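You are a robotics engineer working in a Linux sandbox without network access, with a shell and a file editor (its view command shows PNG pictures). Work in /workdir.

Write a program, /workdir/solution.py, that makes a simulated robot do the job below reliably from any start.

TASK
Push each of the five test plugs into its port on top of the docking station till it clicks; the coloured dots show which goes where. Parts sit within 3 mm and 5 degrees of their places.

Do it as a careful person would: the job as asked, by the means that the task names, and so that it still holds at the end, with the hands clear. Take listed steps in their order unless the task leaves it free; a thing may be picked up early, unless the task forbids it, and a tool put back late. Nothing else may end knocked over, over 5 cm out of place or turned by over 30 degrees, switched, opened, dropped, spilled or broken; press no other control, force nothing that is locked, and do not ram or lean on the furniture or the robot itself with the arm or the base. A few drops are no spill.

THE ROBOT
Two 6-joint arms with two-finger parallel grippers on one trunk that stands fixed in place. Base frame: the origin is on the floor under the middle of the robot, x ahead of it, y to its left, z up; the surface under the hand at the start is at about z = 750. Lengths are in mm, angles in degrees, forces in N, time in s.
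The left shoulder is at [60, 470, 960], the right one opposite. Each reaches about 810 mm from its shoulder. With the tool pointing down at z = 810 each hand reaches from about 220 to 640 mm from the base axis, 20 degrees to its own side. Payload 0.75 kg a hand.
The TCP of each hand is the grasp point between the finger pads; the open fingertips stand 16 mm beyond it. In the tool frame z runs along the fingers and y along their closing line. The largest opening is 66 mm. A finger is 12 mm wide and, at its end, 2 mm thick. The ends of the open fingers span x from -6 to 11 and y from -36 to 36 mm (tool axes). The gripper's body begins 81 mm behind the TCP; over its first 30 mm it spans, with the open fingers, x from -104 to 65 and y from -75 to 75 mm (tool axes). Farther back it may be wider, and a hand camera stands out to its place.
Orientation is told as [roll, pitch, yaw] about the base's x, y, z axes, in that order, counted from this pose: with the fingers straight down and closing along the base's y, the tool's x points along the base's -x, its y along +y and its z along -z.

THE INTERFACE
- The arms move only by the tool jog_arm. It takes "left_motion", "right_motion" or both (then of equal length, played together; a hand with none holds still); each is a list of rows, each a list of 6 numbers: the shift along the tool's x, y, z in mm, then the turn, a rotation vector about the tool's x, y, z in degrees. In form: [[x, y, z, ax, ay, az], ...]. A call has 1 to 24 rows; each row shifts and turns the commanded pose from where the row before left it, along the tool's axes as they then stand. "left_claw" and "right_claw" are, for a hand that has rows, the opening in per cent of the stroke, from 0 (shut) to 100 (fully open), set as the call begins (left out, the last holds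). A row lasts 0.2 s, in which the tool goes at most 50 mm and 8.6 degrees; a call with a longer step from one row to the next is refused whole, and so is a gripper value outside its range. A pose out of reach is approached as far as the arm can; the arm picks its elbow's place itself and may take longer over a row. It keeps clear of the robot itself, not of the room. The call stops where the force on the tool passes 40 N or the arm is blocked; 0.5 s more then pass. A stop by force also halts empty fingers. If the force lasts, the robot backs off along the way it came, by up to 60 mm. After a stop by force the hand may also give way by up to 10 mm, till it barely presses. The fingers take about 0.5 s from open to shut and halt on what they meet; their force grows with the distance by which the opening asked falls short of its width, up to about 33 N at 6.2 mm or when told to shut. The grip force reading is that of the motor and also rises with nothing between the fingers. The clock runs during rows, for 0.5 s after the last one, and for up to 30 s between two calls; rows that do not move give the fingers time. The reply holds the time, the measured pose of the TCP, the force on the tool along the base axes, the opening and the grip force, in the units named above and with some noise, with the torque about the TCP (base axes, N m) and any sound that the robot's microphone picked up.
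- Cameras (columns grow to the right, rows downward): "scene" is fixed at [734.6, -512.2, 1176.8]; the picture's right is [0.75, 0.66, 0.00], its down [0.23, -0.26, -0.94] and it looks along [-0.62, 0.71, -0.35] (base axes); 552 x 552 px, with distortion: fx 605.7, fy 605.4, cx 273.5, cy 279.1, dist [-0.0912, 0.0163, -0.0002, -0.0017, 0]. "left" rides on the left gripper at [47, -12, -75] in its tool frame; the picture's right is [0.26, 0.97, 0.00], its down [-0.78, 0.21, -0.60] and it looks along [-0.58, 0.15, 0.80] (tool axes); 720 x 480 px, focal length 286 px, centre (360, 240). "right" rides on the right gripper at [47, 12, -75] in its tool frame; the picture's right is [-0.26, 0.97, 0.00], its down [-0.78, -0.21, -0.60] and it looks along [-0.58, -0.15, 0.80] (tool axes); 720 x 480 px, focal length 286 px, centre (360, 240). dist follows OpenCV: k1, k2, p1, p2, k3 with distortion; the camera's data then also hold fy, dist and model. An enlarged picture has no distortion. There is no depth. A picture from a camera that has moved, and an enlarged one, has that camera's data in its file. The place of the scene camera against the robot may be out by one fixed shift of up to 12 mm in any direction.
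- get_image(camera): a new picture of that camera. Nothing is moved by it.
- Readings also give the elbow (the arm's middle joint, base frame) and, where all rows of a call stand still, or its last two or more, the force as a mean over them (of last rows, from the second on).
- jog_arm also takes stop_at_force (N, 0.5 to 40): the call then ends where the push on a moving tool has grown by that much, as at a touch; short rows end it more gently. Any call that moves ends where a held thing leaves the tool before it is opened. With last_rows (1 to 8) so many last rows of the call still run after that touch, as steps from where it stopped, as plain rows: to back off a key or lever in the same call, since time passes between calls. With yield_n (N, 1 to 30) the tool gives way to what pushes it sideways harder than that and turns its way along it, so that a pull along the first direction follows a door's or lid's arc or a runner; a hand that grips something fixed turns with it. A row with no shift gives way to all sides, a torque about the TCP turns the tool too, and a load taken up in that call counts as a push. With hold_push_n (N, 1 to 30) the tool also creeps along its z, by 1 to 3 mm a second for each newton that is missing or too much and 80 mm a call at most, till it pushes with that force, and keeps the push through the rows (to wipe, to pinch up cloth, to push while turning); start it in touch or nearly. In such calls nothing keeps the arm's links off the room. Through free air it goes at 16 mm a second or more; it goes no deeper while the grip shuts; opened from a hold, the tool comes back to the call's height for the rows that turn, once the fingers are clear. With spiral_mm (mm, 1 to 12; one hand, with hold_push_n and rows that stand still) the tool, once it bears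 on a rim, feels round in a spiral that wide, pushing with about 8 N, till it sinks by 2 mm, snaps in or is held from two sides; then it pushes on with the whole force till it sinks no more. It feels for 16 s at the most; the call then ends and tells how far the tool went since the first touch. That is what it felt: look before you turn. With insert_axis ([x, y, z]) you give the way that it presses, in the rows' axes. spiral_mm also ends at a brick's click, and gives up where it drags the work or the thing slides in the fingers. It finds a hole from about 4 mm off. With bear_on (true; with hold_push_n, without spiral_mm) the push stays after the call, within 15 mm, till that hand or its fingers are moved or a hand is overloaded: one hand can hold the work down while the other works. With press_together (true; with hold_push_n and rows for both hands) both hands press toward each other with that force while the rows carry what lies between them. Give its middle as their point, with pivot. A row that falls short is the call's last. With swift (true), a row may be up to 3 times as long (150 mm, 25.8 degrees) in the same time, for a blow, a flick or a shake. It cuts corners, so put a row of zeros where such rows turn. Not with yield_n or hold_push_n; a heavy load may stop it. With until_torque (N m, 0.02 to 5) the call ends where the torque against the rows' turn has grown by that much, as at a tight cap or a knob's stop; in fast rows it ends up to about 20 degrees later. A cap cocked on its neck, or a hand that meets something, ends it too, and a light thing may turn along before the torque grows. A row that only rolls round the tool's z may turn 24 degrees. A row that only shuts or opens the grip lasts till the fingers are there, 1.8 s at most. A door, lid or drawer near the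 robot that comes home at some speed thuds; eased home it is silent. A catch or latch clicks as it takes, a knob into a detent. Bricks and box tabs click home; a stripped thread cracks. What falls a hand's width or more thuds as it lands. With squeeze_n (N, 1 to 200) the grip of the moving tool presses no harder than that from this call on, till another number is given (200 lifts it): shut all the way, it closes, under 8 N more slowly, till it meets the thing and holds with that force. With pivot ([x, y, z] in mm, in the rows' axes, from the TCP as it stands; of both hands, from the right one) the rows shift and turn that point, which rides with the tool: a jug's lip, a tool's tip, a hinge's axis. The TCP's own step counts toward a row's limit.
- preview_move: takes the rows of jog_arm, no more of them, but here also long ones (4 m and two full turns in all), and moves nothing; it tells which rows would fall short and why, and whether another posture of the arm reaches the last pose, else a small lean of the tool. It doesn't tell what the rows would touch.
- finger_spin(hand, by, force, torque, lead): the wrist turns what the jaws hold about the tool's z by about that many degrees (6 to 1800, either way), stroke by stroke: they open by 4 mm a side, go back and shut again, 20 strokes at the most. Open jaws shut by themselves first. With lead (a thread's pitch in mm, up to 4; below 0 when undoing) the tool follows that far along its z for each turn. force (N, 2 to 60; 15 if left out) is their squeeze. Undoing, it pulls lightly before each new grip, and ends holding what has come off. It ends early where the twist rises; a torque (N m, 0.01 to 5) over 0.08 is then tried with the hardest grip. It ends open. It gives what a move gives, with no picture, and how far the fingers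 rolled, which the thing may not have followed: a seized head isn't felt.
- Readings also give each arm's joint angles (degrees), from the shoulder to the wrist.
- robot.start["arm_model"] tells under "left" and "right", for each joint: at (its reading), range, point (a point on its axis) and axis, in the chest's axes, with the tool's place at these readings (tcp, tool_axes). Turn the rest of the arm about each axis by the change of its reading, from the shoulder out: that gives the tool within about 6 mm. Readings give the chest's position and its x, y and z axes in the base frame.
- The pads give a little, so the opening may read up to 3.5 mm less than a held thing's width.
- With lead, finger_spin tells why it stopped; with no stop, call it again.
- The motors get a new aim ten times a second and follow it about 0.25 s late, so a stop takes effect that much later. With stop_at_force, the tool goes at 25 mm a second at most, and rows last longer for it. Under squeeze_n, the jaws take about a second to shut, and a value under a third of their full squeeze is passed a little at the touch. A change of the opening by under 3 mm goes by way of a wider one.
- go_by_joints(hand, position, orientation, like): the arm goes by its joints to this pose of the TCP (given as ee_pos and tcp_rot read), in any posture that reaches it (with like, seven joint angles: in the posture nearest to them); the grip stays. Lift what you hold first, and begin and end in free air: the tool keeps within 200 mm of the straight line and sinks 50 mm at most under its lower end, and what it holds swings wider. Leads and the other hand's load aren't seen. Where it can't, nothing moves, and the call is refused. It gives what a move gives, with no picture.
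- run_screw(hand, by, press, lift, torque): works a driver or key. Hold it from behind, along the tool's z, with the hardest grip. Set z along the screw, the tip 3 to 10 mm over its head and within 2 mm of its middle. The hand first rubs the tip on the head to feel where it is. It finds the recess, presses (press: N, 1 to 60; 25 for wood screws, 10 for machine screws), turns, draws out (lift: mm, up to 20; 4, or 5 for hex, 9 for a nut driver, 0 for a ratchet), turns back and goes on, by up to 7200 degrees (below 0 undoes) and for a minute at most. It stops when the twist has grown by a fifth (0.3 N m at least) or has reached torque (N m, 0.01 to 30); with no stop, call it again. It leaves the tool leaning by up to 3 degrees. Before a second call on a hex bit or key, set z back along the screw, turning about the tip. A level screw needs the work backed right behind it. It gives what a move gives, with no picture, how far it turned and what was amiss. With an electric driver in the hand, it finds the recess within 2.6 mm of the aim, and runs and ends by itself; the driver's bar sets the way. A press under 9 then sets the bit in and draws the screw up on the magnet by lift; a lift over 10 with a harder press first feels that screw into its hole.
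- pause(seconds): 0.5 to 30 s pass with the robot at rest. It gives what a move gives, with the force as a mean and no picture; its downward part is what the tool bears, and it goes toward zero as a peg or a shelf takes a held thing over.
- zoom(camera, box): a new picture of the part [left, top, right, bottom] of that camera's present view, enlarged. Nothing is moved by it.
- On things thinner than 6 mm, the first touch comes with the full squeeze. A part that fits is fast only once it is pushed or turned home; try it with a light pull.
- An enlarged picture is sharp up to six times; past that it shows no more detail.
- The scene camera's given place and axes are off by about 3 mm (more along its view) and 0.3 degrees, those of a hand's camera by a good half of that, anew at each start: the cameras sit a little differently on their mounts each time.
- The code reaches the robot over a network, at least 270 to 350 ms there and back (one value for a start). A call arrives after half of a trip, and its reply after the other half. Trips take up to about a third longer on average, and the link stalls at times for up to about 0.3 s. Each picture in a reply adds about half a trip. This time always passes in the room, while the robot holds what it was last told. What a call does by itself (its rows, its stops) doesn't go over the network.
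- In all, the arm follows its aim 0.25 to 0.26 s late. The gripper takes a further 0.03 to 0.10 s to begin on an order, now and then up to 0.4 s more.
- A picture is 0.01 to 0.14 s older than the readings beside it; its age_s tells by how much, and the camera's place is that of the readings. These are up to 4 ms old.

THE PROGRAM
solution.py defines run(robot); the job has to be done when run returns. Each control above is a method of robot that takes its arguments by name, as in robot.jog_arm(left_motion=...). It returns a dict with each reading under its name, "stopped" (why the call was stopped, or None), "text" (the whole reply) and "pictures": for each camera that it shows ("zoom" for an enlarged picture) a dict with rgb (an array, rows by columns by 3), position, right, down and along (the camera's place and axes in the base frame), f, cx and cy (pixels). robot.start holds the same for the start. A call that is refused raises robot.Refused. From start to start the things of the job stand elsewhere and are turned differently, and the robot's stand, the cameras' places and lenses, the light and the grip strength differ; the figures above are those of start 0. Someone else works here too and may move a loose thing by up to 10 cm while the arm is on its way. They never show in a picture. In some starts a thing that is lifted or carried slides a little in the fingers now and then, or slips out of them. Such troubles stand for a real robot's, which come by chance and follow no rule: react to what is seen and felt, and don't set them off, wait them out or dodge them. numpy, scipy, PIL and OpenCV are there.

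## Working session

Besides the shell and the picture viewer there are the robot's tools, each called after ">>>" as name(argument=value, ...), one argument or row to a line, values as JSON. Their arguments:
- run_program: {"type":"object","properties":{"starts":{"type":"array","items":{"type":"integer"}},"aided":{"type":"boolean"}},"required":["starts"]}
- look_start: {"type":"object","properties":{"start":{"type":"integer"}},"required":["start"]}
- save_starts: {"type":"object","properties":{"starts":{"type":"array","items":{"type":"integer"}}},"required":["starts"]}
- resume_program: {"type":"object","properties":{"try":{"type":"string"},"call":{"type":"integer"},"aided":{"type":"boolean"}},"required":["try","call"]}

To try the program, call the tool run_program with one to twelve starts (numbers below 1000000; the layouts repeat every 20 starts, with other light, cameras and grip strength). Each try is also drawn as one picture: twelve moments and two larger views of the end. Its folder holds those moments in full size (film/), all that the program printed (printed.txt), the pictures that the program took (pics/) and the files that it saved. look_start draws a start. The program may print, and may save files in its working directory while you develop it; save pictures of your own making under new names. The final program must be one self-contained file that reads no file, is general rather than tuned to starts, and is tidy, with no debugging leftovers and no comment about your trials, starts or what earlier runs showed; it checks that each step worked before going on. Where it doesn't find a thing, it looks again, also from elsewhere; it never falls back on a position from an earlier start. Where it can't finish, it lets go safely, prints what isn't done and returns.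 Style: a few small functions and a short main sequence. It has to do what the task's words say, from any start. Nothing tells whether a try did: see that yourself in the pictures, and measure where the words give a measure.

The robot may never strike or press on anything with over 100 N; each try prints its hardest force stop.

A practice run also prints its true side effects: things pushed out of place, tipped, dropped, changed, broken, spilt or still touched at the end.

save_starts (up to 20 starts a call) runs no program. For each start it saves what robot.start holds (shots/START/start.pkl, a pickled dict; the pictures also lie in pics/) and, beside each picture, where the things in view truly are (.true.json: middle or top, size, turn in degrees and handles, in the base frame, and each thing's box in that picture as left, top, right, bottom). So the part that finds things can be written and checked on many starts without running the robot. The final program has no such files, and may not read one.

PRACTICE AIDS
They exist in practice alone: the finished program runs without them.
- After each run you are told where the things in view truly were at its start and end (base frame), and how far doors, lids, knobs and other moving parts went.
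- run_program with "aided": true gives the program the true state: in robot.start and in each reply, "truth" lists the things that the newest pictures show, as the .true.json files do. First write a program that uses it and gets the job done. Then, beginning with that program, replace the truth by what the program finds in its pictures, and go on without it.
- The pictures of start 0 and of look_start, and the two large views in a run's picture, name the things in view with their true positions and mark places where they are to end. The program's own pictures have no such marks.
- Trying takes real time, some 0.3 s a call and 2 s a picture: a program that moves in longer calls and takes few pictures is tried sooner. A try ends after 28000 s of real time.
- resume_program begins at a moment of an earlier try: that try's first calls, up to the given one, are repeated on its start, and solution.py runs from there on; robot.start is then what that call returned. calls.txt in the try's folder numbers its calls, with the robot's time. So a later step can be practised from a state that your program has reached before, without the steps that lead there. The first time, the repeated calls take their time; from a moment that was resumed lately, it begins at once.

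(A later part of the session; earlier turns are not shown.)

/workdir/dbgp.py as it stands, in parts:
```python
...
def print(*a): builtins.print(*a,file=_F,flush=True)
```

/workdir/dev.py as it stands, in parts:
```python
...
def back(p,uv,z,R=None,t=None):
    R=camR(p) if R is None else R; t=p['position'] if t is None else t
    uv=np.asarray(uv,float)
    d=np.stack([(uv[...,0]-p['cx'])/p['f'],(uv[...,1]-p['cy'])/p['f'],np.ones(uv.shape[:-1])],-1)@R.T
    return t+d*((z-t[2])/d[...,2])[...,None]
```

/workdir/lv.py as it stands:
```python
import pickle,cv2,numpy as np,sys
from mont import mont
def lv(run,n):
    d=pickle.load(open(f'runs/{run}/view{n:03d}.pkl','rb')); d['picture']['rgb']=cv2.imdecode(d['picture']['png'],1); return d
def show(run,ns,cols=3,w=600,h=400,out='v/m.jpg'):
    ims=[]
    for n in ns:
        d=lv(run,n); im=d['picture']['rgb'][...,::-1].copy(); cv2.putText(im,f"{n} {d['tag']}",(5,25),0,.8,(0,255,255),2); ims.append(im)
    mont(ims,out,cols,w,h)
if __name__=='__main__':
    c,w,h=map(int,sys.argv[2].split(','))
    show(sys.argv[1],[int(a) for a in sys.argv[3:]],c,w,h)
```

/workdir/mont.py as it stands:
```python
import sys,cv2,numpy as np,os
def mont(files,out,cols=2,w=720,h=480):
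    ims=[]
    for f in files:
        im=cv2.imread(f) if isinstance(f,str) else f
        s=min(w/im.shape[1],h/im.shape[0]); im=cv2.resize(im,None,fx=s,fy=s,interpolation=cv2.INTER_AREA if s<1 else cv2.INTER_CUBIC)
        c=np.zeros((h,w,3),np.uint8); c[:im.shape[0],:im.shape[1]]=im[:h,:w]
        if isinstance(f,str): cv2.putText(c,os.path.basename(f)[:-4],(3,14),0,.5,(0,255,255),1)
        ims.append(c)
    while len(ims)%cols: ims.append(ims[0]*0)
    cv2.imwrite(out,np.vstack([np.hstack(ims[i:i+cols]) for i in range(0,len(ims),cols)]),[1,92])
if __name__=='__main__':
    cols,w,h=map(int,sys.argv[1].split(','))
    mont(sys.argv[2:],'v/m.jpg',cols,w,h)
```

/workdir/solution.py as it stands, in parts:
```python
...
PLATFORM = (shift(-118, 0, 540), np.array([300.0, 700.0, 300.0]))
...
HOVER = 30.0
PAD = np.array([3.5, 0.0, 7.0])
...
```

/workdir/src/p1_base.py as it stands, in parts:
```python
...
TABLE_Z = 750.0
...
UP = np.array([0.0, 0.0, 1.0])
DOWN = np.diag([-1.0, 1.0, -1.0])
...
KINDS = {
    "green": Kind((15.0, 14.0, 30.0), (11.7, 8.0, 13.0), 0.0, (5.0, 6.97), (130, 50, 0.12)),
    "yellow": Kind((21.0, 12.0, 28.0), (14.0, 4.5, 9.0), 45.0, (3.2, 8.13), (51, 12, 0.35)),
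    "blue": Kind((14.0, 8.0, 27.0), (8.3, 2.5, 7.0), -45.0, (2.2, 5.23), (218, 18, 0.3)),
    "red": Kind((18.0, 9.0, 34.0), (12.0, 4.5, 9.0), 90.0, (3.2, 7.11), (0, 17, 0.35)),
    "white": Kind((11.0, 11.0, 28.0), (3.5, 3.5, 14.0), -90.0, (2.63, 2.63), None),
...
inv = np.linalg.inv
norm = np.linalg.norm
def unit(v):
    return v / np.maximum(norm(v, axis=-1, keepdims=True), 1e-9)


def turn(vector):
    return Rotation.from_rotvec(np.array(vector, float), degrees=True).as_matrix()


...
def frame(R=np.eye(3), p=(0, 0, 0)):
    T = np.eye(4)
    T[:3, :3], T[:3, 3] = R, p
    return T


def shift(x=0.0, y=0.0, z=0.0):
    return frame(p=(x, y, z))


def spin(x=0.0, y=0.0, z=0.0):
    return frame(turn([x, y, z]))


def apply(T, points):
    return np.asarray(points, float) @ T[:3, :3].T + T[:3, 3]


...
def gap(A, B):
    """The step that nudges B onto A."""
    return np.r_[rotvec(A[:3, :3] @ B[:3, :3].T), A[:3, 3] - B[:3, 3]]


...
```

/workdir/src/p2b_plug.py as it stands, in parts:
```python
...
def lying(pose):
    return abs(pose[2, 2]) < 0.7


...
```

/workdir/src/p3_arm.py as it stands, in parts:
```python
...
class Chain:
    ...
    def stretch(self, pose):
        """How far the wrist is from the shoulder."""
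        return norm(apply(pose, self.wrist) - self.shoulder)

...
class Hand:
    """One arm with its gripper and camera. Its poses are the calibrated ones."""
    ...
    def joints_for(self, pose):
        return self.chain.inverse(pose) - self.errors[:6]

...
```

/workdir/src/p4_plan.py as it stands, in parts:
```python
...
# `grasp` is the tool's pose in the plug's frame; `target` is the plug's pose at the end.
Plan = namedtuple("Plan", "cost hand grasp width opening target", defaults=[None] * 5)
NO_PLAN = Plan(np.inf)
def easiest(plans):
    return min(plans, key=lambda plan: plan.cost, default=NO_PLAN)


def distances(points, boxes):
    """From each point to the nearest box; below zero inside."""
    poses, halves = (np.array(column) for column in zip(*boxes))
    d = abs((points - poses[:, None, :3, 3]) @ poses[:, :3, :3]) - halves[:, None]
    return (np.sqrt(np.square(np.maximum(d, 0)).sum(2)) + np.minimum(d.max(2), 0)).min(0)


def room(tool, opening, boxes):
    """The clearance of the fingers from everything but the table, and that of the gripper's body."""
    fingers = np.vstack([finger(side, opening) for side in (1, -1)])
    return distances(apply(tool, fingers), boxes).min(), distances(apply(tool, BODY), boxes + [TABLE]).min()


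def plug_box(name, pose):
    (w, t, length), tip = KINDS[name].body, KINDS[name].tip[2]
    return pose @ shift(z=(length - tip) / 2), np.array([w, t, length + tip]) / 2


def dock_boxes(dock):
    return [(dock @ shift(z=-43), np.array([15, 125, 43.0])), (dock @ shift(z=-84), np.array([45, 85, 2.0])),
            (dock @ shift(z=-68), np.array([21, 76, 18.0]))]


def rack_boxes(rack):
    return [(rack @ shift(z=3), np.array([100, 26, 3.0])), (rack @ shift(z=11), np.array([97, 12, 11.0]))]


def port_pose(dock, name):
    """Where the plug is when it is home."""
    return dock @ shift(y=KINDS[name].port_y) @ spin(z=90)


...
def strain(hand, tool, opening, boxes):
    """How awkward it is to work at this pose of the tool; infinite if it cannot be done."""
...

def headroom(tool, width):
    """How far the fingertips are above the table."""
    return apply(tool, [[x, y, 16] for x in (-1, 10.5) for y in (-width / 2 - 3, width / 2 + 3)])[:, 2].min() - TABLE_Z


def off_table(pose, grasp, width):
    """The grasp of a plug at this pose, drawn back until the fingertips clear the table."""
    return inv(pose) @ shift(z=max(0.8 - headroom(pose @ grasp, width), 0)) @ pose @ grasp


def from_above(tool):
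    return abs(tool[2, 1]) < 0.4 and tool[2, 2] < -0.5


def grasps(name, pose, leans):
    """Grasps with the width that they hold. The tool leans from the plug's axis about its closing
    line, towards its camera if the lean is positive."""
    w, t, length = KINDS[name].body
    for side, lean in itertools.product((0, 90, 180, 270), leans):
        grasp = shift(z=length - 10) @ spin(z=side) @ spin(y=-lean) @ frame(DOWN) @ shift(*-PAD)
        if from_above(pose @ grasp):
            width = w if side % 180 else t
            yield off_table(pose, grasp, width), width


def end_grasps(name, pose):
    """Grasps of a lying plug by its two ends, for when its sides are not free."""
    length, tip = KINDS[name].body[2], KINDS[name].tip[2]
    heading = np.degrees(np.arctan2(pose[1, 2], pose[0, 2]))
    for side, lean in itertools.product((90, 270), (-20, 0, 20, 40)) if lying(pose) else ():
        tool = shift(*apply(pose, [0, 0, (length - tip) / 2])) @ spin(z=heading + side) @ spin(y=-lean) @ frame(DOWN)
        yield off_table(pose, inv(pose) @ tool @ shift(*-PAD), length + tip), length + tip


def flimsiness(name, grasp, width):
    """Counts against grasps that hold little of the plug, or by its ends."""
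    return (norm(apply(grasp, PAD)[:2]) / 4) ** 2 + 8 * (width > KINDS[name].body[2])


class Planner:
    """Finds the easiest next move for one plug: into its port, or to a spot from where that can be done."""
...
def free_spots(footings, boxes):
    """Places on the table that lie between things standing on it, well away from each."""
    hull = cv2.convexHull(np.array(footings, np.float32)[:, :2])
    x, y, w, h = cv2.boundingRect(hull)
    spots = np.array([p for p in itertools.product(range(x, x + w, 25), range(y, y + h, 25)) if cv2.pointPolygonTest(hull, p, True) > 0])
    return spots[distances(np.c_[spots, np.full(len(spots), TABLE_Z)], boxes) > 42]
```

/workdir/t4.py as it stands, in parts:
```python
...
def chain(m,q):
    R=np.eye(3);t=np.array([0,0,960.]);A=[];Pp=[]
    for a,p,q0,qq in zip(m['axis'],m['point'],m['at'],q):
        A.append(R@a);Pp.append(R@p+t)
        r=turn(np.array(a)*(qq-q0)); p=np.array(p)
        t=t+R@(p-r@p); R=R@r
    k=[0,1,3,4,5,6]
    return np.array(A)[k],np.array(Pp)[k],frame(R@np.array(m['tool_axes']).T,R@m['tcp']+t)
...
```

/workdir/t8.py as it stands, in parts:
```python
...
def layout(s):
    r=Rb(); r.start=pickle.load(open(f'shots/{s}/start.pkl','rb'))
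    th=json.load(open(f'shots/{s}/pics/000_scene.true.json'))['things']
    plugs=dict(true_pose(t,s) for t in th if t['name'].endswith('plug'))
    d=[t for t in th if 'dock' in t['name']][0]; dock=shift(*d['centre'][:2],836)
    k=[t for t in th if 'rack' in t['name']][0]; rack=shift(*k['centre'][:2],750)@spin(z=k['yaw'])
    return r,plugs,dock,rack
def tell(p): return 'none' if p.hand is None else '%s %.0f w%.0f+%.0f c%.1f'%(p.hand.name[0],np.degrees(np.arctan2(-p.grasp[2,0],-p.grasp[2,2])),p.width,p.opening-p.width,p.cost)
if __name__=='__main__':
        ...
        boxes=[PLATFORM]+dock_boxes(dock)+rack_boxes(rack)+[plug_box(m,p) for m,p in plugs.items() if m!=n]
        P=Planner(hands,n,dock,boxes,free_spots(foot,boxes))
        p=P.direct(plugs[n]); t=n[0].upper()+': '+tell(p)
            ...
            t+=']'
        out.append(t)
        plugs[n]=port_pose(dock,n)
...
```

```bash
cd /workdir; sed -i 's/np.array(footings, np.float32)\[:, :2\]/np.array(footings)[:, :2].astype(np.float32)/' src/p4_plan.py; time python3 t8.py
```

```text
0 | G: l 45 w14+20 c2.3 | Y: r 10 w12+20 c0.5 | B: r 20 w8+20 c0.3 | R: l 20 w9+20 c0.0 | W: l 50 w11+20 cinf [16 l -90 w11+20 c8.3 [291. 120. 756.] -> r 55 w11+20 c5.6] | 3s
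1 | G: r 30 w14+20 c0.7 | Y: r 20 w12+20 c0.8 | B: r 20 w8+20 c1.5 | R: l 20 w9+20 c0.0 | W: none [6 r -90 w11+20 c9.5 [ 469. -105.  756.] -> r 50 w11+20 c4.8] | 2s
2 | G: r 38 w14+20 c2.6 | Y: l 45 w12+20 c8.0 | B: r 30 w8+20 c2.2 | R: l 38 w9+20 c2.4 | W: none [12 l -110 w11+20 c9.4 [400. 120. 756.] -> r 50 w11+20 c6.0] | 2s
3 | G: l 45 w14+20 c2.3 | Y: none [3 none] | B: r 20 w8+20 c1.7 | R: l 20 w9+20 c0.0 | W: none [4 r -90 w11+20 c15.0 [456. -80. 756.] -> r 50 w11+20 c4.5] | 1s
4 | G: l 20 w15+20 c1.5 | Y: l -0 w12+20 c0.7 | B: l 30 w8+20 c0.8 | R: l 20 w9+20 c0.0 | W: l 55 w11+20 c6.4 | 1s
5 | G: l 30 w15+20 c0.3 | Y: l 20 w12+20 c0.0 | B: l 30 w8+20 c0.8 | R: l 20 w9+20 c0.0 | W: l 55 w11+20 c6.4 | 1s
6 | G: r 20 w14+20 c1.8 | Y: r 10 w12+20 c5.2 | B: r 20 w14+20 c0.2 | R: l 45 w9+20 c2.0 | W: none [14 none] | 3s
7 | G: l 45 w14+13 c4.4 | Y: l 30 w12+20 c0.3 | B: l -10 w8+20 cinf [5 none] | R: l 20 w9+20 c0.0 | W: none [9 none] | 3s
8 | G: r 45 w15+20 c4.5 | Y: l 20 w12+20 c2.1 | B: l -10 w8+20 cinf [8 none] | R: l 20 w9+20 c0.0 | W: l 50 w11+20 cinf [9 none] | 2s
9 | G: r 10 w14+20 c0.2 | Y: l 30 w12+20 c0.4 | B: r 30 w8+20 c2.8 | R: l 20 w9+20 c0.0 | W: none [4 l -130 w11+13 c17.8 [474. -55. 756.] -> r 50 w11+20 c5.6] | 2s
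10 | G: r 20 w14+20 c0.0 | Y: l 30 w12+20 c0.4 | B: r 20 w8+20 c1.3 | R: l 20 w9+20 c0.0 | W: none [6 l -130 w11+13 c19.9 [477. -30. 756.] -> r 50 w11+20 c4.8] | 1s
11 | G: l 45 w14+20 c5.5 | Y: l 45 w12+20 c2.5 | B: l -10 w8+20 cinf [4 none] | R: l 30 w9+20 c0.9 | W: l 50 w11+20 cinf [8 l 90 w11+20 c15.5 [371.  20. 756.] -> r 50 w11+20 c8.5] | 2s
12 | G: l -10 w14+20 cinf [8 l 20 w14+20 c0.0 [327. -55. 763.] -> r 20 w15+20 c0.0] | Y: none [8 l 90 w12+20 c6.5 [452.  95. 760.] -> l 55 w12+20 c5.6] | B: r 30 w8+20 c0.9 | R: r 30 w9+20 c4.4 | W: none [12 r -90 w11+20 c7.0 [ 302. -155.  756.] -> r 50 w11+20 c5.1] | 3s
13 | G: r 20 w14+20 c0.0 | Y: l 38 w12+20 c1.9 | B: r -10 w14+20 c6.0 | R: l 30 w9+20 c0.3 | W: none [3 none] | 2s
14 | G: l 45 w14+20 c3.2 | Y: l 30 w12+20 c0.7 | B: r 10 w14+20 c0.2 | R: l 20 w9+20 c0.0 | W: l 50 w11+20 cinf [9 l -70 w11+20 c17.1 [421. 120. 756.] -> r 55 w11+20 c9.7] | 2s
15 | G: r 10 w14+20 c0.1 | Y: r 20 w21+13 c3.6 | B: r 10 w8+20 c0.1 | R: r 20 w9+20 c0.6 | W: none [1 none] | 1s
16 | G: l -10 w15+20 cinf [3 l 20 w14+20 c0.0 [374.  20. 763.] -> r 20 w15+20 c0.0] | Y: l 45 w12+20 c7.2 | B: l -10 w8+20 cinf [5 none] | R: l 30 w9+20 c0.3 | W: none [8 none] | 1s
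17 | G: r 20 w15+20 c3.2 | Y: r 10 w12+20 c1.3 | B: r 20 w8+20 c1.5 | R: l 20 w9+20 c0.0 | W: none [6 r -90 w11+20 c8.1 [ 467. -130.  756.] -> r 50 w11+20 c4.3] | 2s
18 | G: r 30 w15+20 c4.3 | Y: l 20 w12+20 c0.0 | B: l 38 w8+20 c7.4 | R: l 20 w9+20 c0.0 | W: none [4 none] | 1s
19 | G: l 30 w14+20 c5.7 | Y: l 20 w12+20 c1.3 | B: l 38 w8+20 c7.4 | R: l 20 w9+20 c0.0 | W: l 50 w11+20 cinf [1 none] | 1s
real	0m38.203s
user	0m37.891s
sys	0m0.484s
```

```bash
cd /workdir; python3 - <<'E'
s=open('t8.py').read()
s=s.replace("P=Planner(hands,n,dock,boxes,free_spots(foot,boxes))","sp=apply(dock,[[x,y,-86] for x in range(-100,111,30) for y in range(-70,400,35)]); sp=sp[distances(sp,boxes)>42][:,:2]\n        P=Planner(hands,n,dock,boxes,sp)")
s=s.replace("        out.append(t)","        if '[' in t: out.append(t)")
open('t8.py','w').write(s)
E
time python3 t8.py
```

```text
0 | W: l 50 w11+20 cinf [52 l -90 w11+20 c7.1 [290. 135. 756.] -> r 55 w11+20 c5.3] | 6s
1 | W: none [44 r -90 w11+20 c8.4 [ 470. -215.  756.] -> r 50 w11+20 c4.3] | 2s
2 | W: none [44 l -130 w11+20 c9.3 [390. 135. 756.] -> r 50 w11+20 c6.3] | 4s
3 | Y: none [46 none] | W: none [49 r -90 w11+20 c10.9 [ 470. -215.  756.] -> r 50 w11+20 c4.3] | 6s
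4 | 1s
5 | 1s
6 | W: none [41 r 110 w11+20 c11.0 [ 520. -265.  756.] -> r 50 w11+20 c4.3] | 2s
7 | B: l -10 w8+20 cinf [38 l -45 w8+20 c21.5 [ 310. -165.  757.] -> r 55 w8+20 c9.0] | W: none [40 r 90 w11+20 c6.6 [ 520. -165.  756.] -> r 50 w11+20 c4.3] | 9s
8 | B: l -10 w8+20 cinf [41 l -45 w8+20 c8.3 [310. 185. 757.] -> r 50 w8+20 c6.2] | W: l 50 w11+20 cinf [46 l -45 w11+20 c14.5 [310. 185. 756.] -> r 50 w11+20 c6.7] | 10s
9 | W: none [48 l -90 w11+20 c7.2 [290. 135. 756.] -> r 55 w11+20 c5.3] | 7s
10 | W: none [49 l 110 w11+8 c15.9 [320. 170. 756.] -> r 50 w11+20 c6.4] | 8s
11 | B: l -10 w8+20 cinf [38 l -45 w8+20 c9.3 [ 360. -165.  757.] -> r 50 w8+20 c3.7] | W: l 50 w11+20 cinf [46 l 90 w11+20 c7.9 [360. 150. 756.] -> r 50 w11+20 c6.2] | 11s
12 | G: l -10 w14+20 cinf [36 l 20 w14+20 c0.0 [310. -55. 763.] -> r 20 w15+20 c0.0] | Y: none [39 l 90 w12+20 c6.5 [310. 120. 760.] -> l 55 w12+20 c5.6] | W: none [42 r -90 w11+20 c6.0 [ 520. -265.  756.] -> r 50 w11+20 c4.3] | 10s
13 | W: none [46 l -90 w11+20 c7.4 [340. 135. 756.] -> r 55 w11+20 c6.5] | 6s
14 | W: l 50 w11+20 cinf [44 l 70 w11+20 c7.8 [290. 135. 756.] -> r 55 w11+20 c5.3] | 6s
15 | W: none [44 l -26 w42+20 c20.4 [290. 120. 756.] -> r 55 w11+20 c5.2] | 5s
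16 | G: l -10 w15+20 cinf [41 l 20 w14+20 c0.0 [360. -25. 763.] -> r 20 w15+20 c0.0] | B: l -10 w8+20 cinf [44 l -45 w8+20 c9.2 [ 360. -165.  757.] -> r 50 w8+20 c3.7] | W: none [46 none] | 8s
17 | W: none [44 r -90 w11+20 c7.3 [ 470. -215.  756.] -> r 50 w11+20 c4.3] | 2s
18 | W: none [42 none] | 1s
19 | W: l 50 w11+20 cinf [44 l -90 w11+20 c8.3 [290. 185. 756.] -> r 50 w11+20 c6.9] | 6s
real	1m53.196s
user	1m53.153s
sys	0m0.188s
```

```bash
cd /workdir; cat > t26.py <<'E'
import sys
from t8 import *
def why(hand,tool,opening,boxes):
    st=max(hand.chain.stretch(tool), hand.chain.stretch(shift(z=HOVER) @ tool) - 2)
    return 'st %.0f q %s room %s'%(st,hand.joints_for(tool),np.array(room(tool,opening,boxes)))
for s,n in (3,'yellow'),(16,'white'),(18,'white'),(15,'white'):
    r,plugs,dock,rack=layout(s); hands=[Hand(r,'left'),Hand(r,'right')]
    for m in KINDS:
        if m==n: break
        plugs[m]=port_pose(dock,m)
    boxes=[PLATFORM]+dock_boxes(dock)+rack_boxes(rack)+[plug_box(m,p) for m,p in plugs.items() if m!=n]
    P=plugs[n]; print(s,n,P[:3,3],(P[:3,:3]*100).T.ravel())
    for g,w in [*grasps(n,P,(-130,-110,-90,-70,-45,45,70,90,110,130)),*end_grasps(n,P)]:
        for h in hands:
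            if h.chain.stretch(P@g)<615: print('  ',h.name[0],'lean %.0f w%.0f'%(np.degrees(np.arctan2(-g[2,0],-g[2,2])),w),why(h,P@g,w+8,boxes),'%.1f'%strain(h,P@g,w+8,boxes))
E
python3 t26.py; python3 lv.py 007_start3 3,600,400 10 22 19
```

```text
3 yellow [370.  83. 756.] [-99.  12.  -1.  -2. -24. -97. -11. -96.  25.]
   l lean 45 w21 st 591 q [ 60.  68.  37. -18. 100. -36.] room [ -2. -12.] inf
   r lean 45 w21 st 520 q [ 55.  51.  73.  27.  31. 132.] room [ -2. -12.] inf
   l lean 70 w21 st 525 q [ 55.  49.  71.  -5.  64. -40.] room [-1. 22.] inf
   r lean 70 w21 st 595 q [ 59.  68.  33.   2.  74. 155.] room [-1. 22.] inf
   l lean 90 w21 st 474 q [ 49.  40.  88.  15.  42. -58.] room [-2. 51.] inf
   l lean 110 w21 st 433 q [  42.   38.  100.   56.   33. -100.] room [ 0. 38.] inf
   l lean 130 w21 st 411 q [  36.   43.  106.   93.   45. -140.] room [-1.  3.] inf
   l lean -130 w21 st 411 q [ 36.  44. 106.  94.  45.  38.] room [ -1. -21.] inf
   l lean -110 w21 st 430 q [ 42.  39. 101.  58.  33.  77.] room [-2. 36.] inf
   l lean -90 w21 st 470 q [ 48.  40.  90.  16.  42. 121.] room [-2. 43.] inf
   l lean -70 w21 st 520 q [ 54.  47.  73.  -5.  64. 140.] room [-1. 13.] inf
   r lean -70 w21 st 602 q [ 60.  71.  25.   2.  78. -24.] room [-1. 13.] inf
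   l lean -45 w21 st 586 q [ 60.  66.  41. -18.  98. 145.] room [  0. -11.] inf
   r lean -45 w21 st 525 q [ 56.  51.  71.  26.  32. -46.] room [  0. -11.] inf
   l lean -20 w37 st 557 q [47. 56. 58. 13. 82. 36.] room [-7. 20.] inf
   l lean -0 w37 st 505 q [52. 45. 78.  0. 57. 45.] room [-5. 20.] inf
   l lean 20 w37 st 457 q [ 58.  39.  93. -26.  38.  70.] room [-6. 23.] inf
   r lean 20 w37 st 603 q [ 66.  73.  23. -19.  78.  76.] room [-6. 23.] inf
   l lean 40 w37 st 423 q [ 65.  39. 103. -69.  36. 115.] room [-6. 28.] inf
   r lean 40 w37 st 589 q [ 72.  69.  39. -42.  70.  93.] room [-6. 28.] inf
   l lean -20 w37 st 453 q [  59.   38.   94.  -26.   37. -108.] room [-6. 23.] inf
   r lean -20 w37 st 601 q [  67.   72.   26.  -20.   77. -103.] room [-6. 23.] inf
   l lean 0 w37 st 500 q [  52.   44.   80.   -0.   56. -134.] room [-5. 19.] inf
   l lean 20 w37 st 552 q [  47.   55.   60.   13.   81. -144.] room [-7. 12.] inf
   l lean 40 w37 st 602 q [  43.   76.   24.   24.  112. -141.] room [-7.  4.] inf
16 white [558. -44. 755.] [-12.  99.   0.  -0.  -0. 100.  99.  12.   0.]
   r lean -130 w11 st 563 q [  47.   62.   55.  -42.   39. -112.] room [ 23. -14.] inf
   r lean -110 w11 st 610 q [  43.   79.   11.  -12.   73. -142.] room [45. -2.] inf
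   r lean 130 w11 st 567 q [ 47.  62.  53. -40.  40.  65.] room [ 28. -15.] inf
   r lean 77 w42 st 601 q [ 30.  75.  26.  40.  67. -79.] room [27. 19.] inf
18 white [408.  26. 756.] [ -9. 100.   0.  -0.  -0. 100. 100.   9.   0.]
   l lean -130 w11 st 511 q [ 63.  52.  76. -52.  49. -77.] room [-15. -13.] inf
   r lean -130 w11 st 540 q [ 65.  57.  65. -49.  47. -89.] room [-15. -13.] inf
   l lean -110 w11 st 535 q [  57.   52.   67.  -22.   53. -106.] room [ 0. -7.] inf
   r lean -110 w11 st 572 q [  59.   60.   50.  -19.   59. -118.] room [ 0. -7.] inf
   l lean -90 w11 st 572 q [  51.   59.   50.   -0.   71. -124.] room [22.  2.] inf
   l lean -70 w11 st 615 q [  45.   79.   11.   16.  102. -128.] room [28. 31.] inf
   l lean 90 w11 st 576 q [50. 60. 47.  0. 72. 55.] room [25. -1.] inf
   l lean 110 w11 st 539 q [ 56.  52.  66. -22.  54.  73.] room [  6. -13.] inf
   r lean 110 w11 st 576 q [ 59.  61.  48. -18.  61.  61.] room [  6. -13.] inf
   l lean 130 w11 st 513 q [ 62.  51.  76. -52.  49. 101.] room [-15. -15.] inf
   r lean 130 w11 st 542 q [ 64.  56.  64. -48.  48.  89.] room [-15. -15.] inf
   l lean -19 w42 st 508 q [ 47.  47.  77.  19.  41. 129.] room [-11.  13.] inf
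   l lean 1 w42 st 565 q [ 51.  57.  54.   0.  69. 146.] room [-11.  -1.] inf
   r lean 1 w42 st 613 q [ 55.  78.  11.  -0.  91. -40.] room [-11.  -1.] inf
   r lean 21 w42 st 561 q [ 50.  57.  55.  17.  54. -54.] room [-11.  -5.] inf
   r lean 43 w42 st 520 q [ 45.  52.  73.  52.  39. -87.] room [-10. -15.] inf
   r lean -77 w42 st 557 q [ 50.  56.  58.  18.  53. 125.] room [-11.  -7.] inf
   l lean -57 w42 st 571 q [ 51.  59.  50.  -0.  71. -34.] room [-11.  -0.] inf
   r lean -57 w42 st 608 q [ 54.  78.  11.   0.  91. 139.] room [-11.  -0.] inf
   l lean -37 w42 st 513 q [ 47.  47.  76.  18.  43. -50.] room [-10.  11.] inf
   l lean -16 w42 st 467 q [ 42.  44.  91.  64.  29. -96.] room [-3.  6.] inf
15 white [476.  -2. 755.] [-99.  14.   0.  -0.  -0. 100.  14.  99.   0.]
   r lean -130 w11 st 534 q [ 41.  56.  68.  48.  34. 104.] room [-9. 13.] inf
   r lean -110 w11 st 580 q [ 45.  63.  45.  14.  57. 137.] room [-7. 32.] inf
   l lean -70 w11 st 577 q [ 42.  62.  47.  19.  62. -63.] room [-4. 60.] inf
   l lean -45 w11 st 540 q [ 35.  57.  65.  56.  49. -98.] room [-2. 20.] inf
   l lean 45 w11 st 539 q [35. 58. 66. 57. 49. 81.] room [-2.  5.] inf
   l lean 70 w11 st 573 q [ 42.  61.  49.  19.  60. 115.] room [-4. 70.] inf
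   r lean 110 w11 st 586 q [ 46.  64.  41.  14.  59. -42.] room [-7. 39.] inf
   r lean 130 w11 st 538 q [ 42.  56.  66.  46.  35. -74.] room [-7. 13.] inf
   l lean -26 w42 st 570 q [  53.   60.   51.  -17.   56. -127.] room [ 1. 24.] 9.0
   r lean -26 w42 st 595 q [  55.   68.   33.  -19.   70. -112.] room [ 1. 24.] inf
   l lean -48 w42 st 575 q [ 52.  61.  48. -16.  58.  52.] room [ 1. 31.] 9.7
   r lean -48 w42 st 598 q [ 54.  70.  30. -19.  72.  67.] room [ 1. 31.] inf
   l lean -28 w42 st 533 q [ 57.  55.  68. -49.  40.  83.] room [1. 6.] inf
   r lean -28 w42 st 572 q [ 60.  64.  49. -44.  58.  89.] room [1. 6.] inf
```

View /workdir/v/m.jpg

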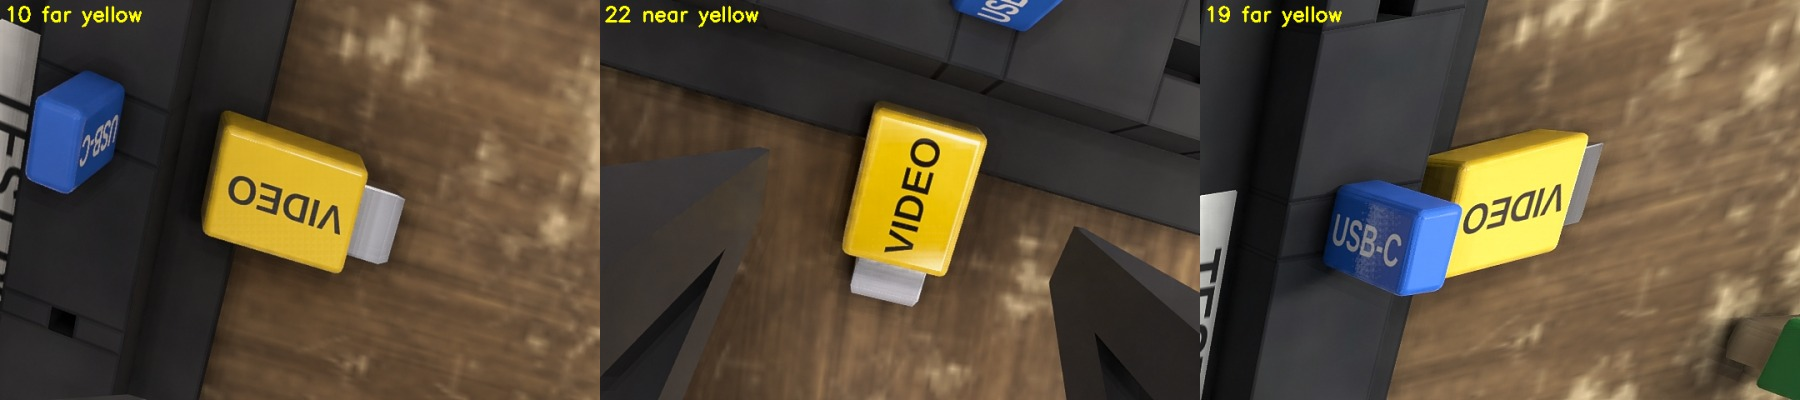

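```bash
cd /workdir; cat > t26.py <<'E'
import sys
from t8 import *
def why(hand,tool,opening,boxes):
    st=max(hand.chain.stretch(tool), hand.chain.stretch(shift(z=HOVER) @ tool) - 2)
    return 'st %.0f q %s room %s'%(st,hand.joints_for(tool),np.array(room(tool,opening,boxes)))
for s,n in (3,'yellow'),(16,'white'),(18,'white'),(15,'white'):
    r,plugs,dock,rack=layout(s); hands=[Hand(r,'left'),Hand(r,'right')]
    for m in KINDS:
        if m==n: break
        if s!=16 and m=='green': plugs[m]=port_pose(dock,m)
    boxes=[PLATFORM]+dock_boxes(dock)+rack_boxes(rack)+[plug_box(m,p) for m,p in plugs.items() if m!=n]
    P=plugs[n]; print(s,n,P[:3,3],(P[:3,:3]*100).T.ravel()); out=[]
    w,t,length=KINDS[n].body
    for side,lean,a,b,hold in itertools.product((90,270),[*range(40,140,10),*range(-130,-30,10)],(-45,-25,0,25,45),(-15,0,15),(10,20)):
        g=shift(z=length-hold)@spin(z=side+b)@spin(x=a)@spin(y=-lean)@frame(DOWN)@shift(*-PAD)
        if not from_above(P@g): continue
        g=off_table(P,g,w+8); op=w+9+.4*abs(a)
        for h in hands:
            c=strain(h,P@g,op,boxes)
            if c<np.inf: out.append((c+abs(a)/12+abs(b)/4,'%s lean %d a %d b %d hold %d '%(h.name[0],lean,a,b,hold)+why(h,P@g,op,boxes)))
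    for c,t in sorted(out)[:8]: print('   %.1f'%c,t)
E
python3 t26.py
```

```text
3 yellow [370.  83. 756.] [-99.  12.  -1.  -2. -24. -97. -11. -96.  25.]
   0.0 l lean 80 a 0 b 0 hold 20 st 492 q [ 51.  43.  83.   3.  52. -48.] room [ 8. 42.]
   0.0 l lean 90 a 0 b 0 hold 20 st 468 q [ 48.  39.  90.  16.  42. -60.] room [ 7. 54.]
   0.2 l lean 70 a 0 b 0 hold 20 st 518 q [ 54.  47.  74.  -5.  63. -40.] room [ 7. 22.]
   0.2 l lean -70 a 0 b 0 hold 20 st 513 q [ 53.  46.  76.  -5.  62. 139.] room [ 7. 22.]
   0.2 l lean 100 a 0 b 0 hold 20 st 446 q [ 45.  38.  96.  34.  35. -78.] room [ 6. 54.]
   0.2 l lean -80 a 0 b 0 hold 20 st 487 q [ 50.  42.  84.   4.  51. 132.] room [ 6. 36.]
   0.6 l lean 110 a 0 b 0 hold 20 st 428 q [  41.   38.  101.   57.   33. -102.] room [ 5. 38.]
   0.9 l lean 120 a 0 b 0 hold 20 st 414 q [  38.   39.  105.   78.   37. -125.] room [ 5. 21.]
16 white [558. -44. 755.] [-12.  99.   0.  -0.  -0. 100.  99.  12.   0.]
   13.3 r lean 110 a -25 b 15 hold 10 st 578 q [36. 63. 46. 15. 44. -1.] room [42. 11.]
18 white [408.  26. 756.] [ -9. 100.   0.  -0.  -0. 100. 100.   9.   0.]
   3.7 l lean -90 a 0 b 0 hold 10 st 572 q [  51.   59.   50.   -0.   71. -124.] room [22. 17.]
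   4.5 l lean -90 a 0 b -15 hold 10 st 529 q [  47.   50.   70.   12.   49. -135.] room [21. 19.]
   5.0 l lean -80 a 0 b -15 hold 20 st 545 q [  45.   53.   63.   20.   60. -140.] room [22. 21.]
   5.1 l lean -80 a 25 b 0 hold 20 st 574 q [  48.   60.   48.   10.   74. -105.] room [15. 22.]
   5.2 l lean -80 a 0 b -15 hold 10 st 552 q [  44.   55.   60.   20.   62. -141.] room [29. 23.]
   5.3 l lean -90 a 0 b 0 hold 20 st 566 q [  52.   58.   53.   -0.   70. -124.] room [12. 11.]
   5.4 l lean -90 a 0 b -15 hold 20 st 522 q [  48.   48.   72.   12.   48. -134.] room [11. 15.]
   5.7 l lean -70 a 45 b 0 hold 20 st 559 q [ 44.  57.  57.  22.  67. -94.] room [17. 27.]
15 white [476.  -2. 755.] [-99.  14.   0.  -0.  -0. 100.  14.  99.   0.]
   17.1 r lean 130 a 45 b 15 hold 10 st 539 q [48. 54. 66.  6. 30. 10.] room [ 1. 17.]
   18.5 r lean 120 a 45 b 15 hold 10 st 570 q [47. 60. 51.  8. 49.  9.] room [ 1. 23.]
```

```bash
cd /workdir; python3 - <<'E'
p='src/p4_plan.py'; s=open(p).read()
i=s.index('def headroom')
s=s[:i]+'''def headroom(tool, width):
    """How far the fingertips are above the table."""
    return apply(tool, [[x, y, 16] for x in (-1, 10.5) for y in (-width / 2 - 3, width / 2 + 3)])[:, 2].min() - TABLE_Z


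def off_table(pose, grasp, width):
    """The grasp of a plug at this pose, drawn back until the fingertips clear the table."""
    return inv(pose) @ shift(z=max(0.8 - headroom(pose @ grasp, width), 0)) @ pose @ grasp


def from_above(tool):
    return abs(tool[2, 1]) < 0.4 and tool[2, 2] < -0.5


def squared(name, grasp):
    """What becomes of a grasp as the pads turn the plug flat and centre it; and the width held."""
    (w, t, length), tip = KINDS[name].body, KINDS[name].tip[2]
    line, pad = grasp[:3, 1], apply(grasp, PAD)
    k = abs(line).argmax()
    normal = unit(line * [1, 1, 0]) if name == "white" and k < 2 else np.eye(3)[k] * np.sign(line[k])
    pad -= normal * ((pad - UP * (length - tip) / 2) @ normal)
    R = turn(np.degrees(np.arccos(min(line @ normal, 1))) * unit(np.cross(line, normal))) @ grasp[:3, :3]
    return frame(R, pad) @ shift(*-PAD), (w, t, length + tip)[k]


def grasps(name, pose, leans, skews=((0, 0),), holds=(10,)):
    """Grasps with the opening that they need. The tool leans from the plug's axis about its closing line,
    towards its camera if the lean is positive; it may be skewed across and about that axis; it holds the plug
    so far from its back."""
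    for side, lean, (across, about), hold in itertools.product((0, 90, 180, 270), leans, skews, holds):
        grasp = shift(z=KINDS[name].body[2] - hold) @ spin(z=side + about) @ spin(x=across) @ spin(y=-lean) @ frame(DOWN) @ shift(*-PAD)
        square, width = squared(name, grasp)
        if from_above(pose @ grasp):
            width += 0.35 * abs(across) * (across != 90) + 0.15 * abs(about)
            yield off_table(pose, square if across == 90 else grasp, width), width


def flimsiness(name, grasp):
    """Counts against grasps that are askew, hold little of the plug, or hold it by its ends."""
    square, width = squared(name, grasp)
    askew = norm(gap(grasp, square)[:3])
    return askew / 8 + (6 if width > KINDS[name].body[2] else (norm(apply(square, PAD)[:2]) / 4) ** 2)


def steady_poses(name):
    """The ways in which the plug can be left on the table."""
    w, t, _ = KINDS[name].body
    rests = [shift(z=t / 2) @ spin(x=a) for a in (90, -90)] + [shift(z=w / 2) @ spin(y=a) for a in (90, -90)]
    return [shift(z=TABLE_Z) @ rest for rest in rests + [shift(z=KINDS[name].tip[2])] * (name == "green")]


class Planner:
    """Finds the easiest next move for one plug: into its port, or to a spot from where that can be done."""

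    def __init__(self, hands, name, dock, boxes, spots=()):
        self.hands, self.name, self.dock, self.boxes, self.spots = hands, name, dock, boxes, spots
        self.ports, self.onward = {}, {}

    def takes(self, pose, choices, spares=((20, 0), (13, 0), (8, 0))):
        """`spares`: by how much the fingers open wider than they must, and how far off the middle they come down."""
        for (grasp, width), hand in itertools.product(choices, self.hands):
            plan = easiest(Plan(strain(hand, pose @ grasp @ shift(y=off), width + spare, self.boxes) + (20 - spare + 2 * abs(off)) / 4,
                                hand, grasp @ shift(y=off), width + spare) for spare, off in spares)
            if plan.cost < np.inf:
                yield plan

    def into_port(self, plan):
        key = plan.hand, tuple(plan.grasp.round(1).ravel())
        if key not in self.ports:
            lean = np.degrees(np.arctan2(-plan.grasp[2, 0], -plan.grasp[2, 2]))
            extra, opening = ((lean - 18) / 22) ** 2 + flimsiness(self.name, plan.grasp), squared(self.name, plan.grasp)[1] + 10
            targets = [port_pose(self.dock, self.name) @ spin(z=a) for a in range(0, 360, 15 if self.name == "white" else 180)]
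            self.ports[key] = easiest(Plan(extra + strain(plan.hand, T @ plan.grasp, opening, self.boxes), target=T) for T in targets)
        return plan._replace(cost=plan.cost + self.ports[key].cost, target=self.ports[key].target)

    def direct(self, pose, leans=(-10, 0, 10, 20, 30, 38, 45, 50, 55), **options):
        return easiest(map(self.into_port, self.takes(pose, grasps(self.name, pose, leans), **options)))

    def aside(self, plan, best=NO_PLAN):
        """The plan completed with where to set the plug down, unless `best` is as good."""
        square, width = squared(self.name, plan.grasp)
        for i, rest in enumerate(steady_poses(self.name)):
            held = off_table(rest, square, width)
            grasp = plan.grasp @ inv(square) @ held
            base = plan.cost + flimsiness(self.name, grasp) + 3
            yaws = range(0, 360, 15 if lying(rest) else 45) if from_above(rest @ held) else ()
            for spot, yaw in itertools.product(self.spots, yaws):
                target, key = shift(*spot) @ spin(z=yaw) @ rest, (i, *spot, yaw)
                if base + self.onward.get(key, 0) < best.cost - 0.3:
                    cost = base + strain(plan.hand, target @ held, width + 14, self.boxes)
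                    if cost < best.cost and key not in self.onward:
                        self.onward[key] = self.direct(target, (50,) if lying(rest) else (20,), spares=((20, 0),)).cost
                    if cost + self.onward.get(key, 0) < best.cost:
                        best = plan._replace(cost=cost + self.onward[key], grasp=grasp, target=target)
        return best

    def relay(self, pose):
        leans, best = (-130, -110, -90, -70, -45, 0, 20, 45, 70, 90, 110, 130), NO_PLAN
        skews = [(90, 0), *itertools.product((0, 25, -25), (0, 15, -15))]
        plain = self.takes(pose, grasps(self.name, pose, leans))
        tricky = self.takes(pose, grasps(self.name, pose, leans, skews, (10, 20)), ((20, 0), (9, 0), (20, 8), (20, -8)))
        for plans in (plain, tricky) if lying(pose) else (plain,):
            for plan in sorted(plans, key=lambda plan: plan.cost + flimsiness(self.name, plan.grasp))[:12]:
                best = self.aside(plan, best)
            if best.cost < 16:
                break
        return best

    def plan(self, pose):
        plan = self.direct(pose)
        return plan if plan.cost < 12 else easiest([plan, self.relay(pose)])
'''
s=s.replace('"cost hand grasp width opening target", defaults=[None] * 5','"cost hand grasp opening target", defaults=[None] * 4')
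open(p,'w').write(s)
s=open('t8.py').read()
i=s.index('def tell')
s=s[:i]+'''def tell(n,p):
    if p.hand is None or p.cost==np.inf: return 'NONE'
    sq,w=squared(n,p.grasp); g=gap(p.grasp,sq)
    return '%s %.0f w%.0f+%.0f %sc%.1f'%(p.hand.name[0],np.degrees(np.arctan2(-p.grasp[2,0],-p.grasp[2,2])),w,p.opening-w,'skew%.0f,%.0f '%(norm(g[:3]),norm(g[3:])) if norm(g)>1 else '',p.cost)
if __name__=='__main__':
  for s in [int(a) for a in sys.argv[1:]] or range(20):
    r,plugs,dock,rack=layout(s); hands=[Hand(r,'left'),Hand(r,'right')]; out=[]; t0=time.time()
    todo=list(KINDS)
    def planner(n,later=False):
        boxes=[PLATFORM]+dock_boxes(dock)+rack_boxes(rack)+[plug_box(m,port_pose(dock,m) if later else p) for m,p in plugs.items() if m!=n]
        sp=apply(dock,[[x,y,-86] for x in range(-100,111,30) for y in range(-70,400,35)]); sp=sp[distances(sp,boxes)>42][:,:2]
        return Planner(hands,n,dock,boxes,sp)
    def urgency(n):
        now,later=(min(planner(n,l).direct(plugs[n]).cost,30) for l in (False,True))
        return 3 if now==30 else later-now
    while todo:
        for n in sorted(todo,key=urgency,reverse=True):
            P=planner(n); p=P.plan(plugs[n])
            if p.cost<np.inf: break
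        t=n[0].upper()+': '+tell(n,p)
        if p.cost<np.inf and p.target[2,3]<800: t+=' %s -> '%p.target[:3,3]+tell(n,P.direct(p.target))
        out.append(t); todo.remove(n)
        plugs[n]=port_pose(dock,n)
    print(s,*out,'%.0fs'%(time.time()-t0),sep=' | ',flush=True)
'''
open('t8.py','w').write(s)
E
(python3 t8.py 0 1 2 3 4 5 6 7 8 9 > o1.txt &  python3 t8.py 10 11 12 13 14 15 16 17 18 19 > o2.txt; wait); cat o1.txt o2.txt
```

```text
0 | G: l 45 w14+20 c2.3 | W: l -90 w11+20 c12.9 [290. 170. 756.] -> r 50 w11+20 c8.4 | B: r 20 w8+20 c0.3 | Y: r 10 w12+20 c0.5 | R: l 20 w9+20 c0.0 | 22s
1 | W: r -90 w11+20 c11.4 [ 470. -215.  756.] -> r 50 w11+20 c4.3 | G: r 30 w14+20 c0.7 | Y: r 20 w12+20 c0.8 | B: r 20 w8+20 c1.5 | R: l 20 w9+20 c0.0 | 17s
2 | W: l -110 w11+20 c13.2 [360. 170. 756.] -> r 50 w11+20 c7.6 | Y: l 50 w12+20 c6.7 | G: r 30 w14+20 c3.5 | B: r 30 w8+20 c2.2 | R: l 38 w9+20 c2.4 | 14s
3 | G: l 45 w14+20 c2.3 | Y: l 90 w21+20 c13.4 [260. 170. 756.] -> l 55 w21+20 c9.0 | W: r -90 w11+20 c13.9 [ 470. -215.  756.] -> r 50 w11+20 c4.3 | B: r 20 w8+20 c1.7 | R: l 20 w9+20 c0.0 | 29s
4 | W: l 50 w11+20 c5.1 | B: l 30 w8+20 c0.6 | Y: l -0 w12+20 c0.7 | R: l 20 w9+20 c0.0 | G: l 20 w14+20 c0.0 | 13s
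5 | B: l 30 w8+20 c0.6 | G: l 30 w15+20 c0.3 | Y: l 20 w12+20 c0.0 | R: l 20 w9+20 c0.0 | W: l 55 w11+20 c6.4 | 10s
6 | G: r 20 w14+20 c1.8 | W: r 110 w11+20 c14.0 [ 520. -265.  756.] -> r 50 w11+20 c4.3 | Y: r 10 w12+20 c5.2 | B: r 20 w14+20 c0.2 | R: l 45 w9+20 c2.0 | 13s
7 | B: l 50 w8+20 c6.0 | G: l 45 w14+13 c4.4 | W: r 90 w11+20 c9.6 [ 520. -165.  756.] -> r 50 w11+20 c4.3 | Y: l 30 w12+20 c0.3 | R: l 20 w9+20 c0.0 | 14s
8 | B: l 50 w8+20 c6.0 | W: r -90 w11+20 c13.8 [ 520. -165.  756.] -> r 50 w11+20 c4.3 | G: r 45 w15+20 c4.5 | Y: l 20 w12+20 c2.1 | R: l 20 w9+20 c0.0 | 12s
9 | G: r 10 w14+20 c0.2 | W: l -90 w11+20 c12.0 [290. 170. 756.] -> r 55 w11+20 c6.9 | Y: l 30 w12+20 c0.4 | B: r 30 w8+20 c2.8 | R: l 20 w9+20 c0.0 | 24s
10 | W: l -90 w11+20 c14.6 [380. 135. 756.] -> r 55 w11+20 c8.1 | B: r 20 w8+20 c1.3 | G: r 20 w14+20 c0.0 | Y: l 30 w12+20 c0.4 | R: l 20 w9+20 c0.0 | 22s
11 | G: l 45 w14+20 c5.5 | B: l -45 w8+20 c12.3 [ 360. -165.  757.] -> r 50 w8+20 c3.7 | W: l 90 w11+20 c11.3 [360. 150. 756.] -> r 50 w11+20 c6.7 | Y: l 45 w12+20 c2.5 | R: l 30 w9+20 c0.9 | 19s
12 | G: l 20 w14+20 c3.0 [310. -55. 763.] -> r 20 w15+20 c0.0 | Y: l 90 w12+20 c9.5 [310. 120. 760.] -> l 55 w12+20 c5.6 | W: r -90 w11+20 c9.0 [ 520. -265.  756.] -> r 50 w11+20 c4.3 | B: r 30 w8+20 c0.9 | R: r 30 w9+20 c4.4 | 18s
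13 | W: l -90 w11+20 c11.2 [340. 170. 756.] -> r 50 w11+20 c6.8 | B: r -10 w14+20 c5.7 | G: r 20 w14+20 c0.0 | Y: l 38 w12+20 c1.9 | R: l 30 w9+20 c0.3 | 16s
14 | G: l 45 w14+20 c3.2 | B: r 10 w14+20 c0.2 | Y: l 30 w12+20 c0.4 | W: l 70 w11+20 c12.1 [290. 170. 756.] -> r 55 w11+20 c6.9 | R: l 20 w9+20 c0.0 | 35s
15 | W: r 130 w11+31 skew25,3 c28.3 [ 470. -265.  756.] -> r 50 w11+20 c6.8 | Y: r 20 w21+13 c3.6 | G: r 10 w14+20 c0.1 | B: r 10 w8+20 c0.1 | R: r 20 w9+20 c0.6 | 23s
16 | G: l 20 w14+20 c3.0 [360. -25. 763.] -> r 20 w15+20 c0.0 | B: l -45 w8+20 c12.2 [ 360. -165.  757.] -> r 50 w8+20 c3.7 | W: r 110 w11+31 skew25,3 c29.8 [ 360. -165.  756.] -> r 50 w11+20 c7.5 | R: l 30 w9+20 c0.3 | Y: l 38 w12+20 c3.6 | 14s
17 | W: r 110 w42+20 c14.2 [ 470. -215.  756.] -> r 50 w11+20 c4.3 | Y: r 10 w12+20 c0.1 | G: r 20 w15+20 c3.2 | B: r 20 w8+20 c1.5 | R: l 20 w9+20 c0.0 | 23s
18 | B: l 45 w8+20 c2.4 | W: l 90 w11+31 skew25,4 c27.8 [290. 220. 756.] -> l 50 w11+20 c8.4 | G: r 30 w15+20 c4.3 | Y: l 20 w12+20 c0.0 | R: l 20 w18+20 c0.0 | 15s
19 | W: l 50 w11+20 c7.0 | B: l 45 w8+20 c2.4 | Y: l 20 w12+20 c1.3 | G: l 30 w14+20 c5.7 | R: l 20 w9+20 c0.0 | 11s
```

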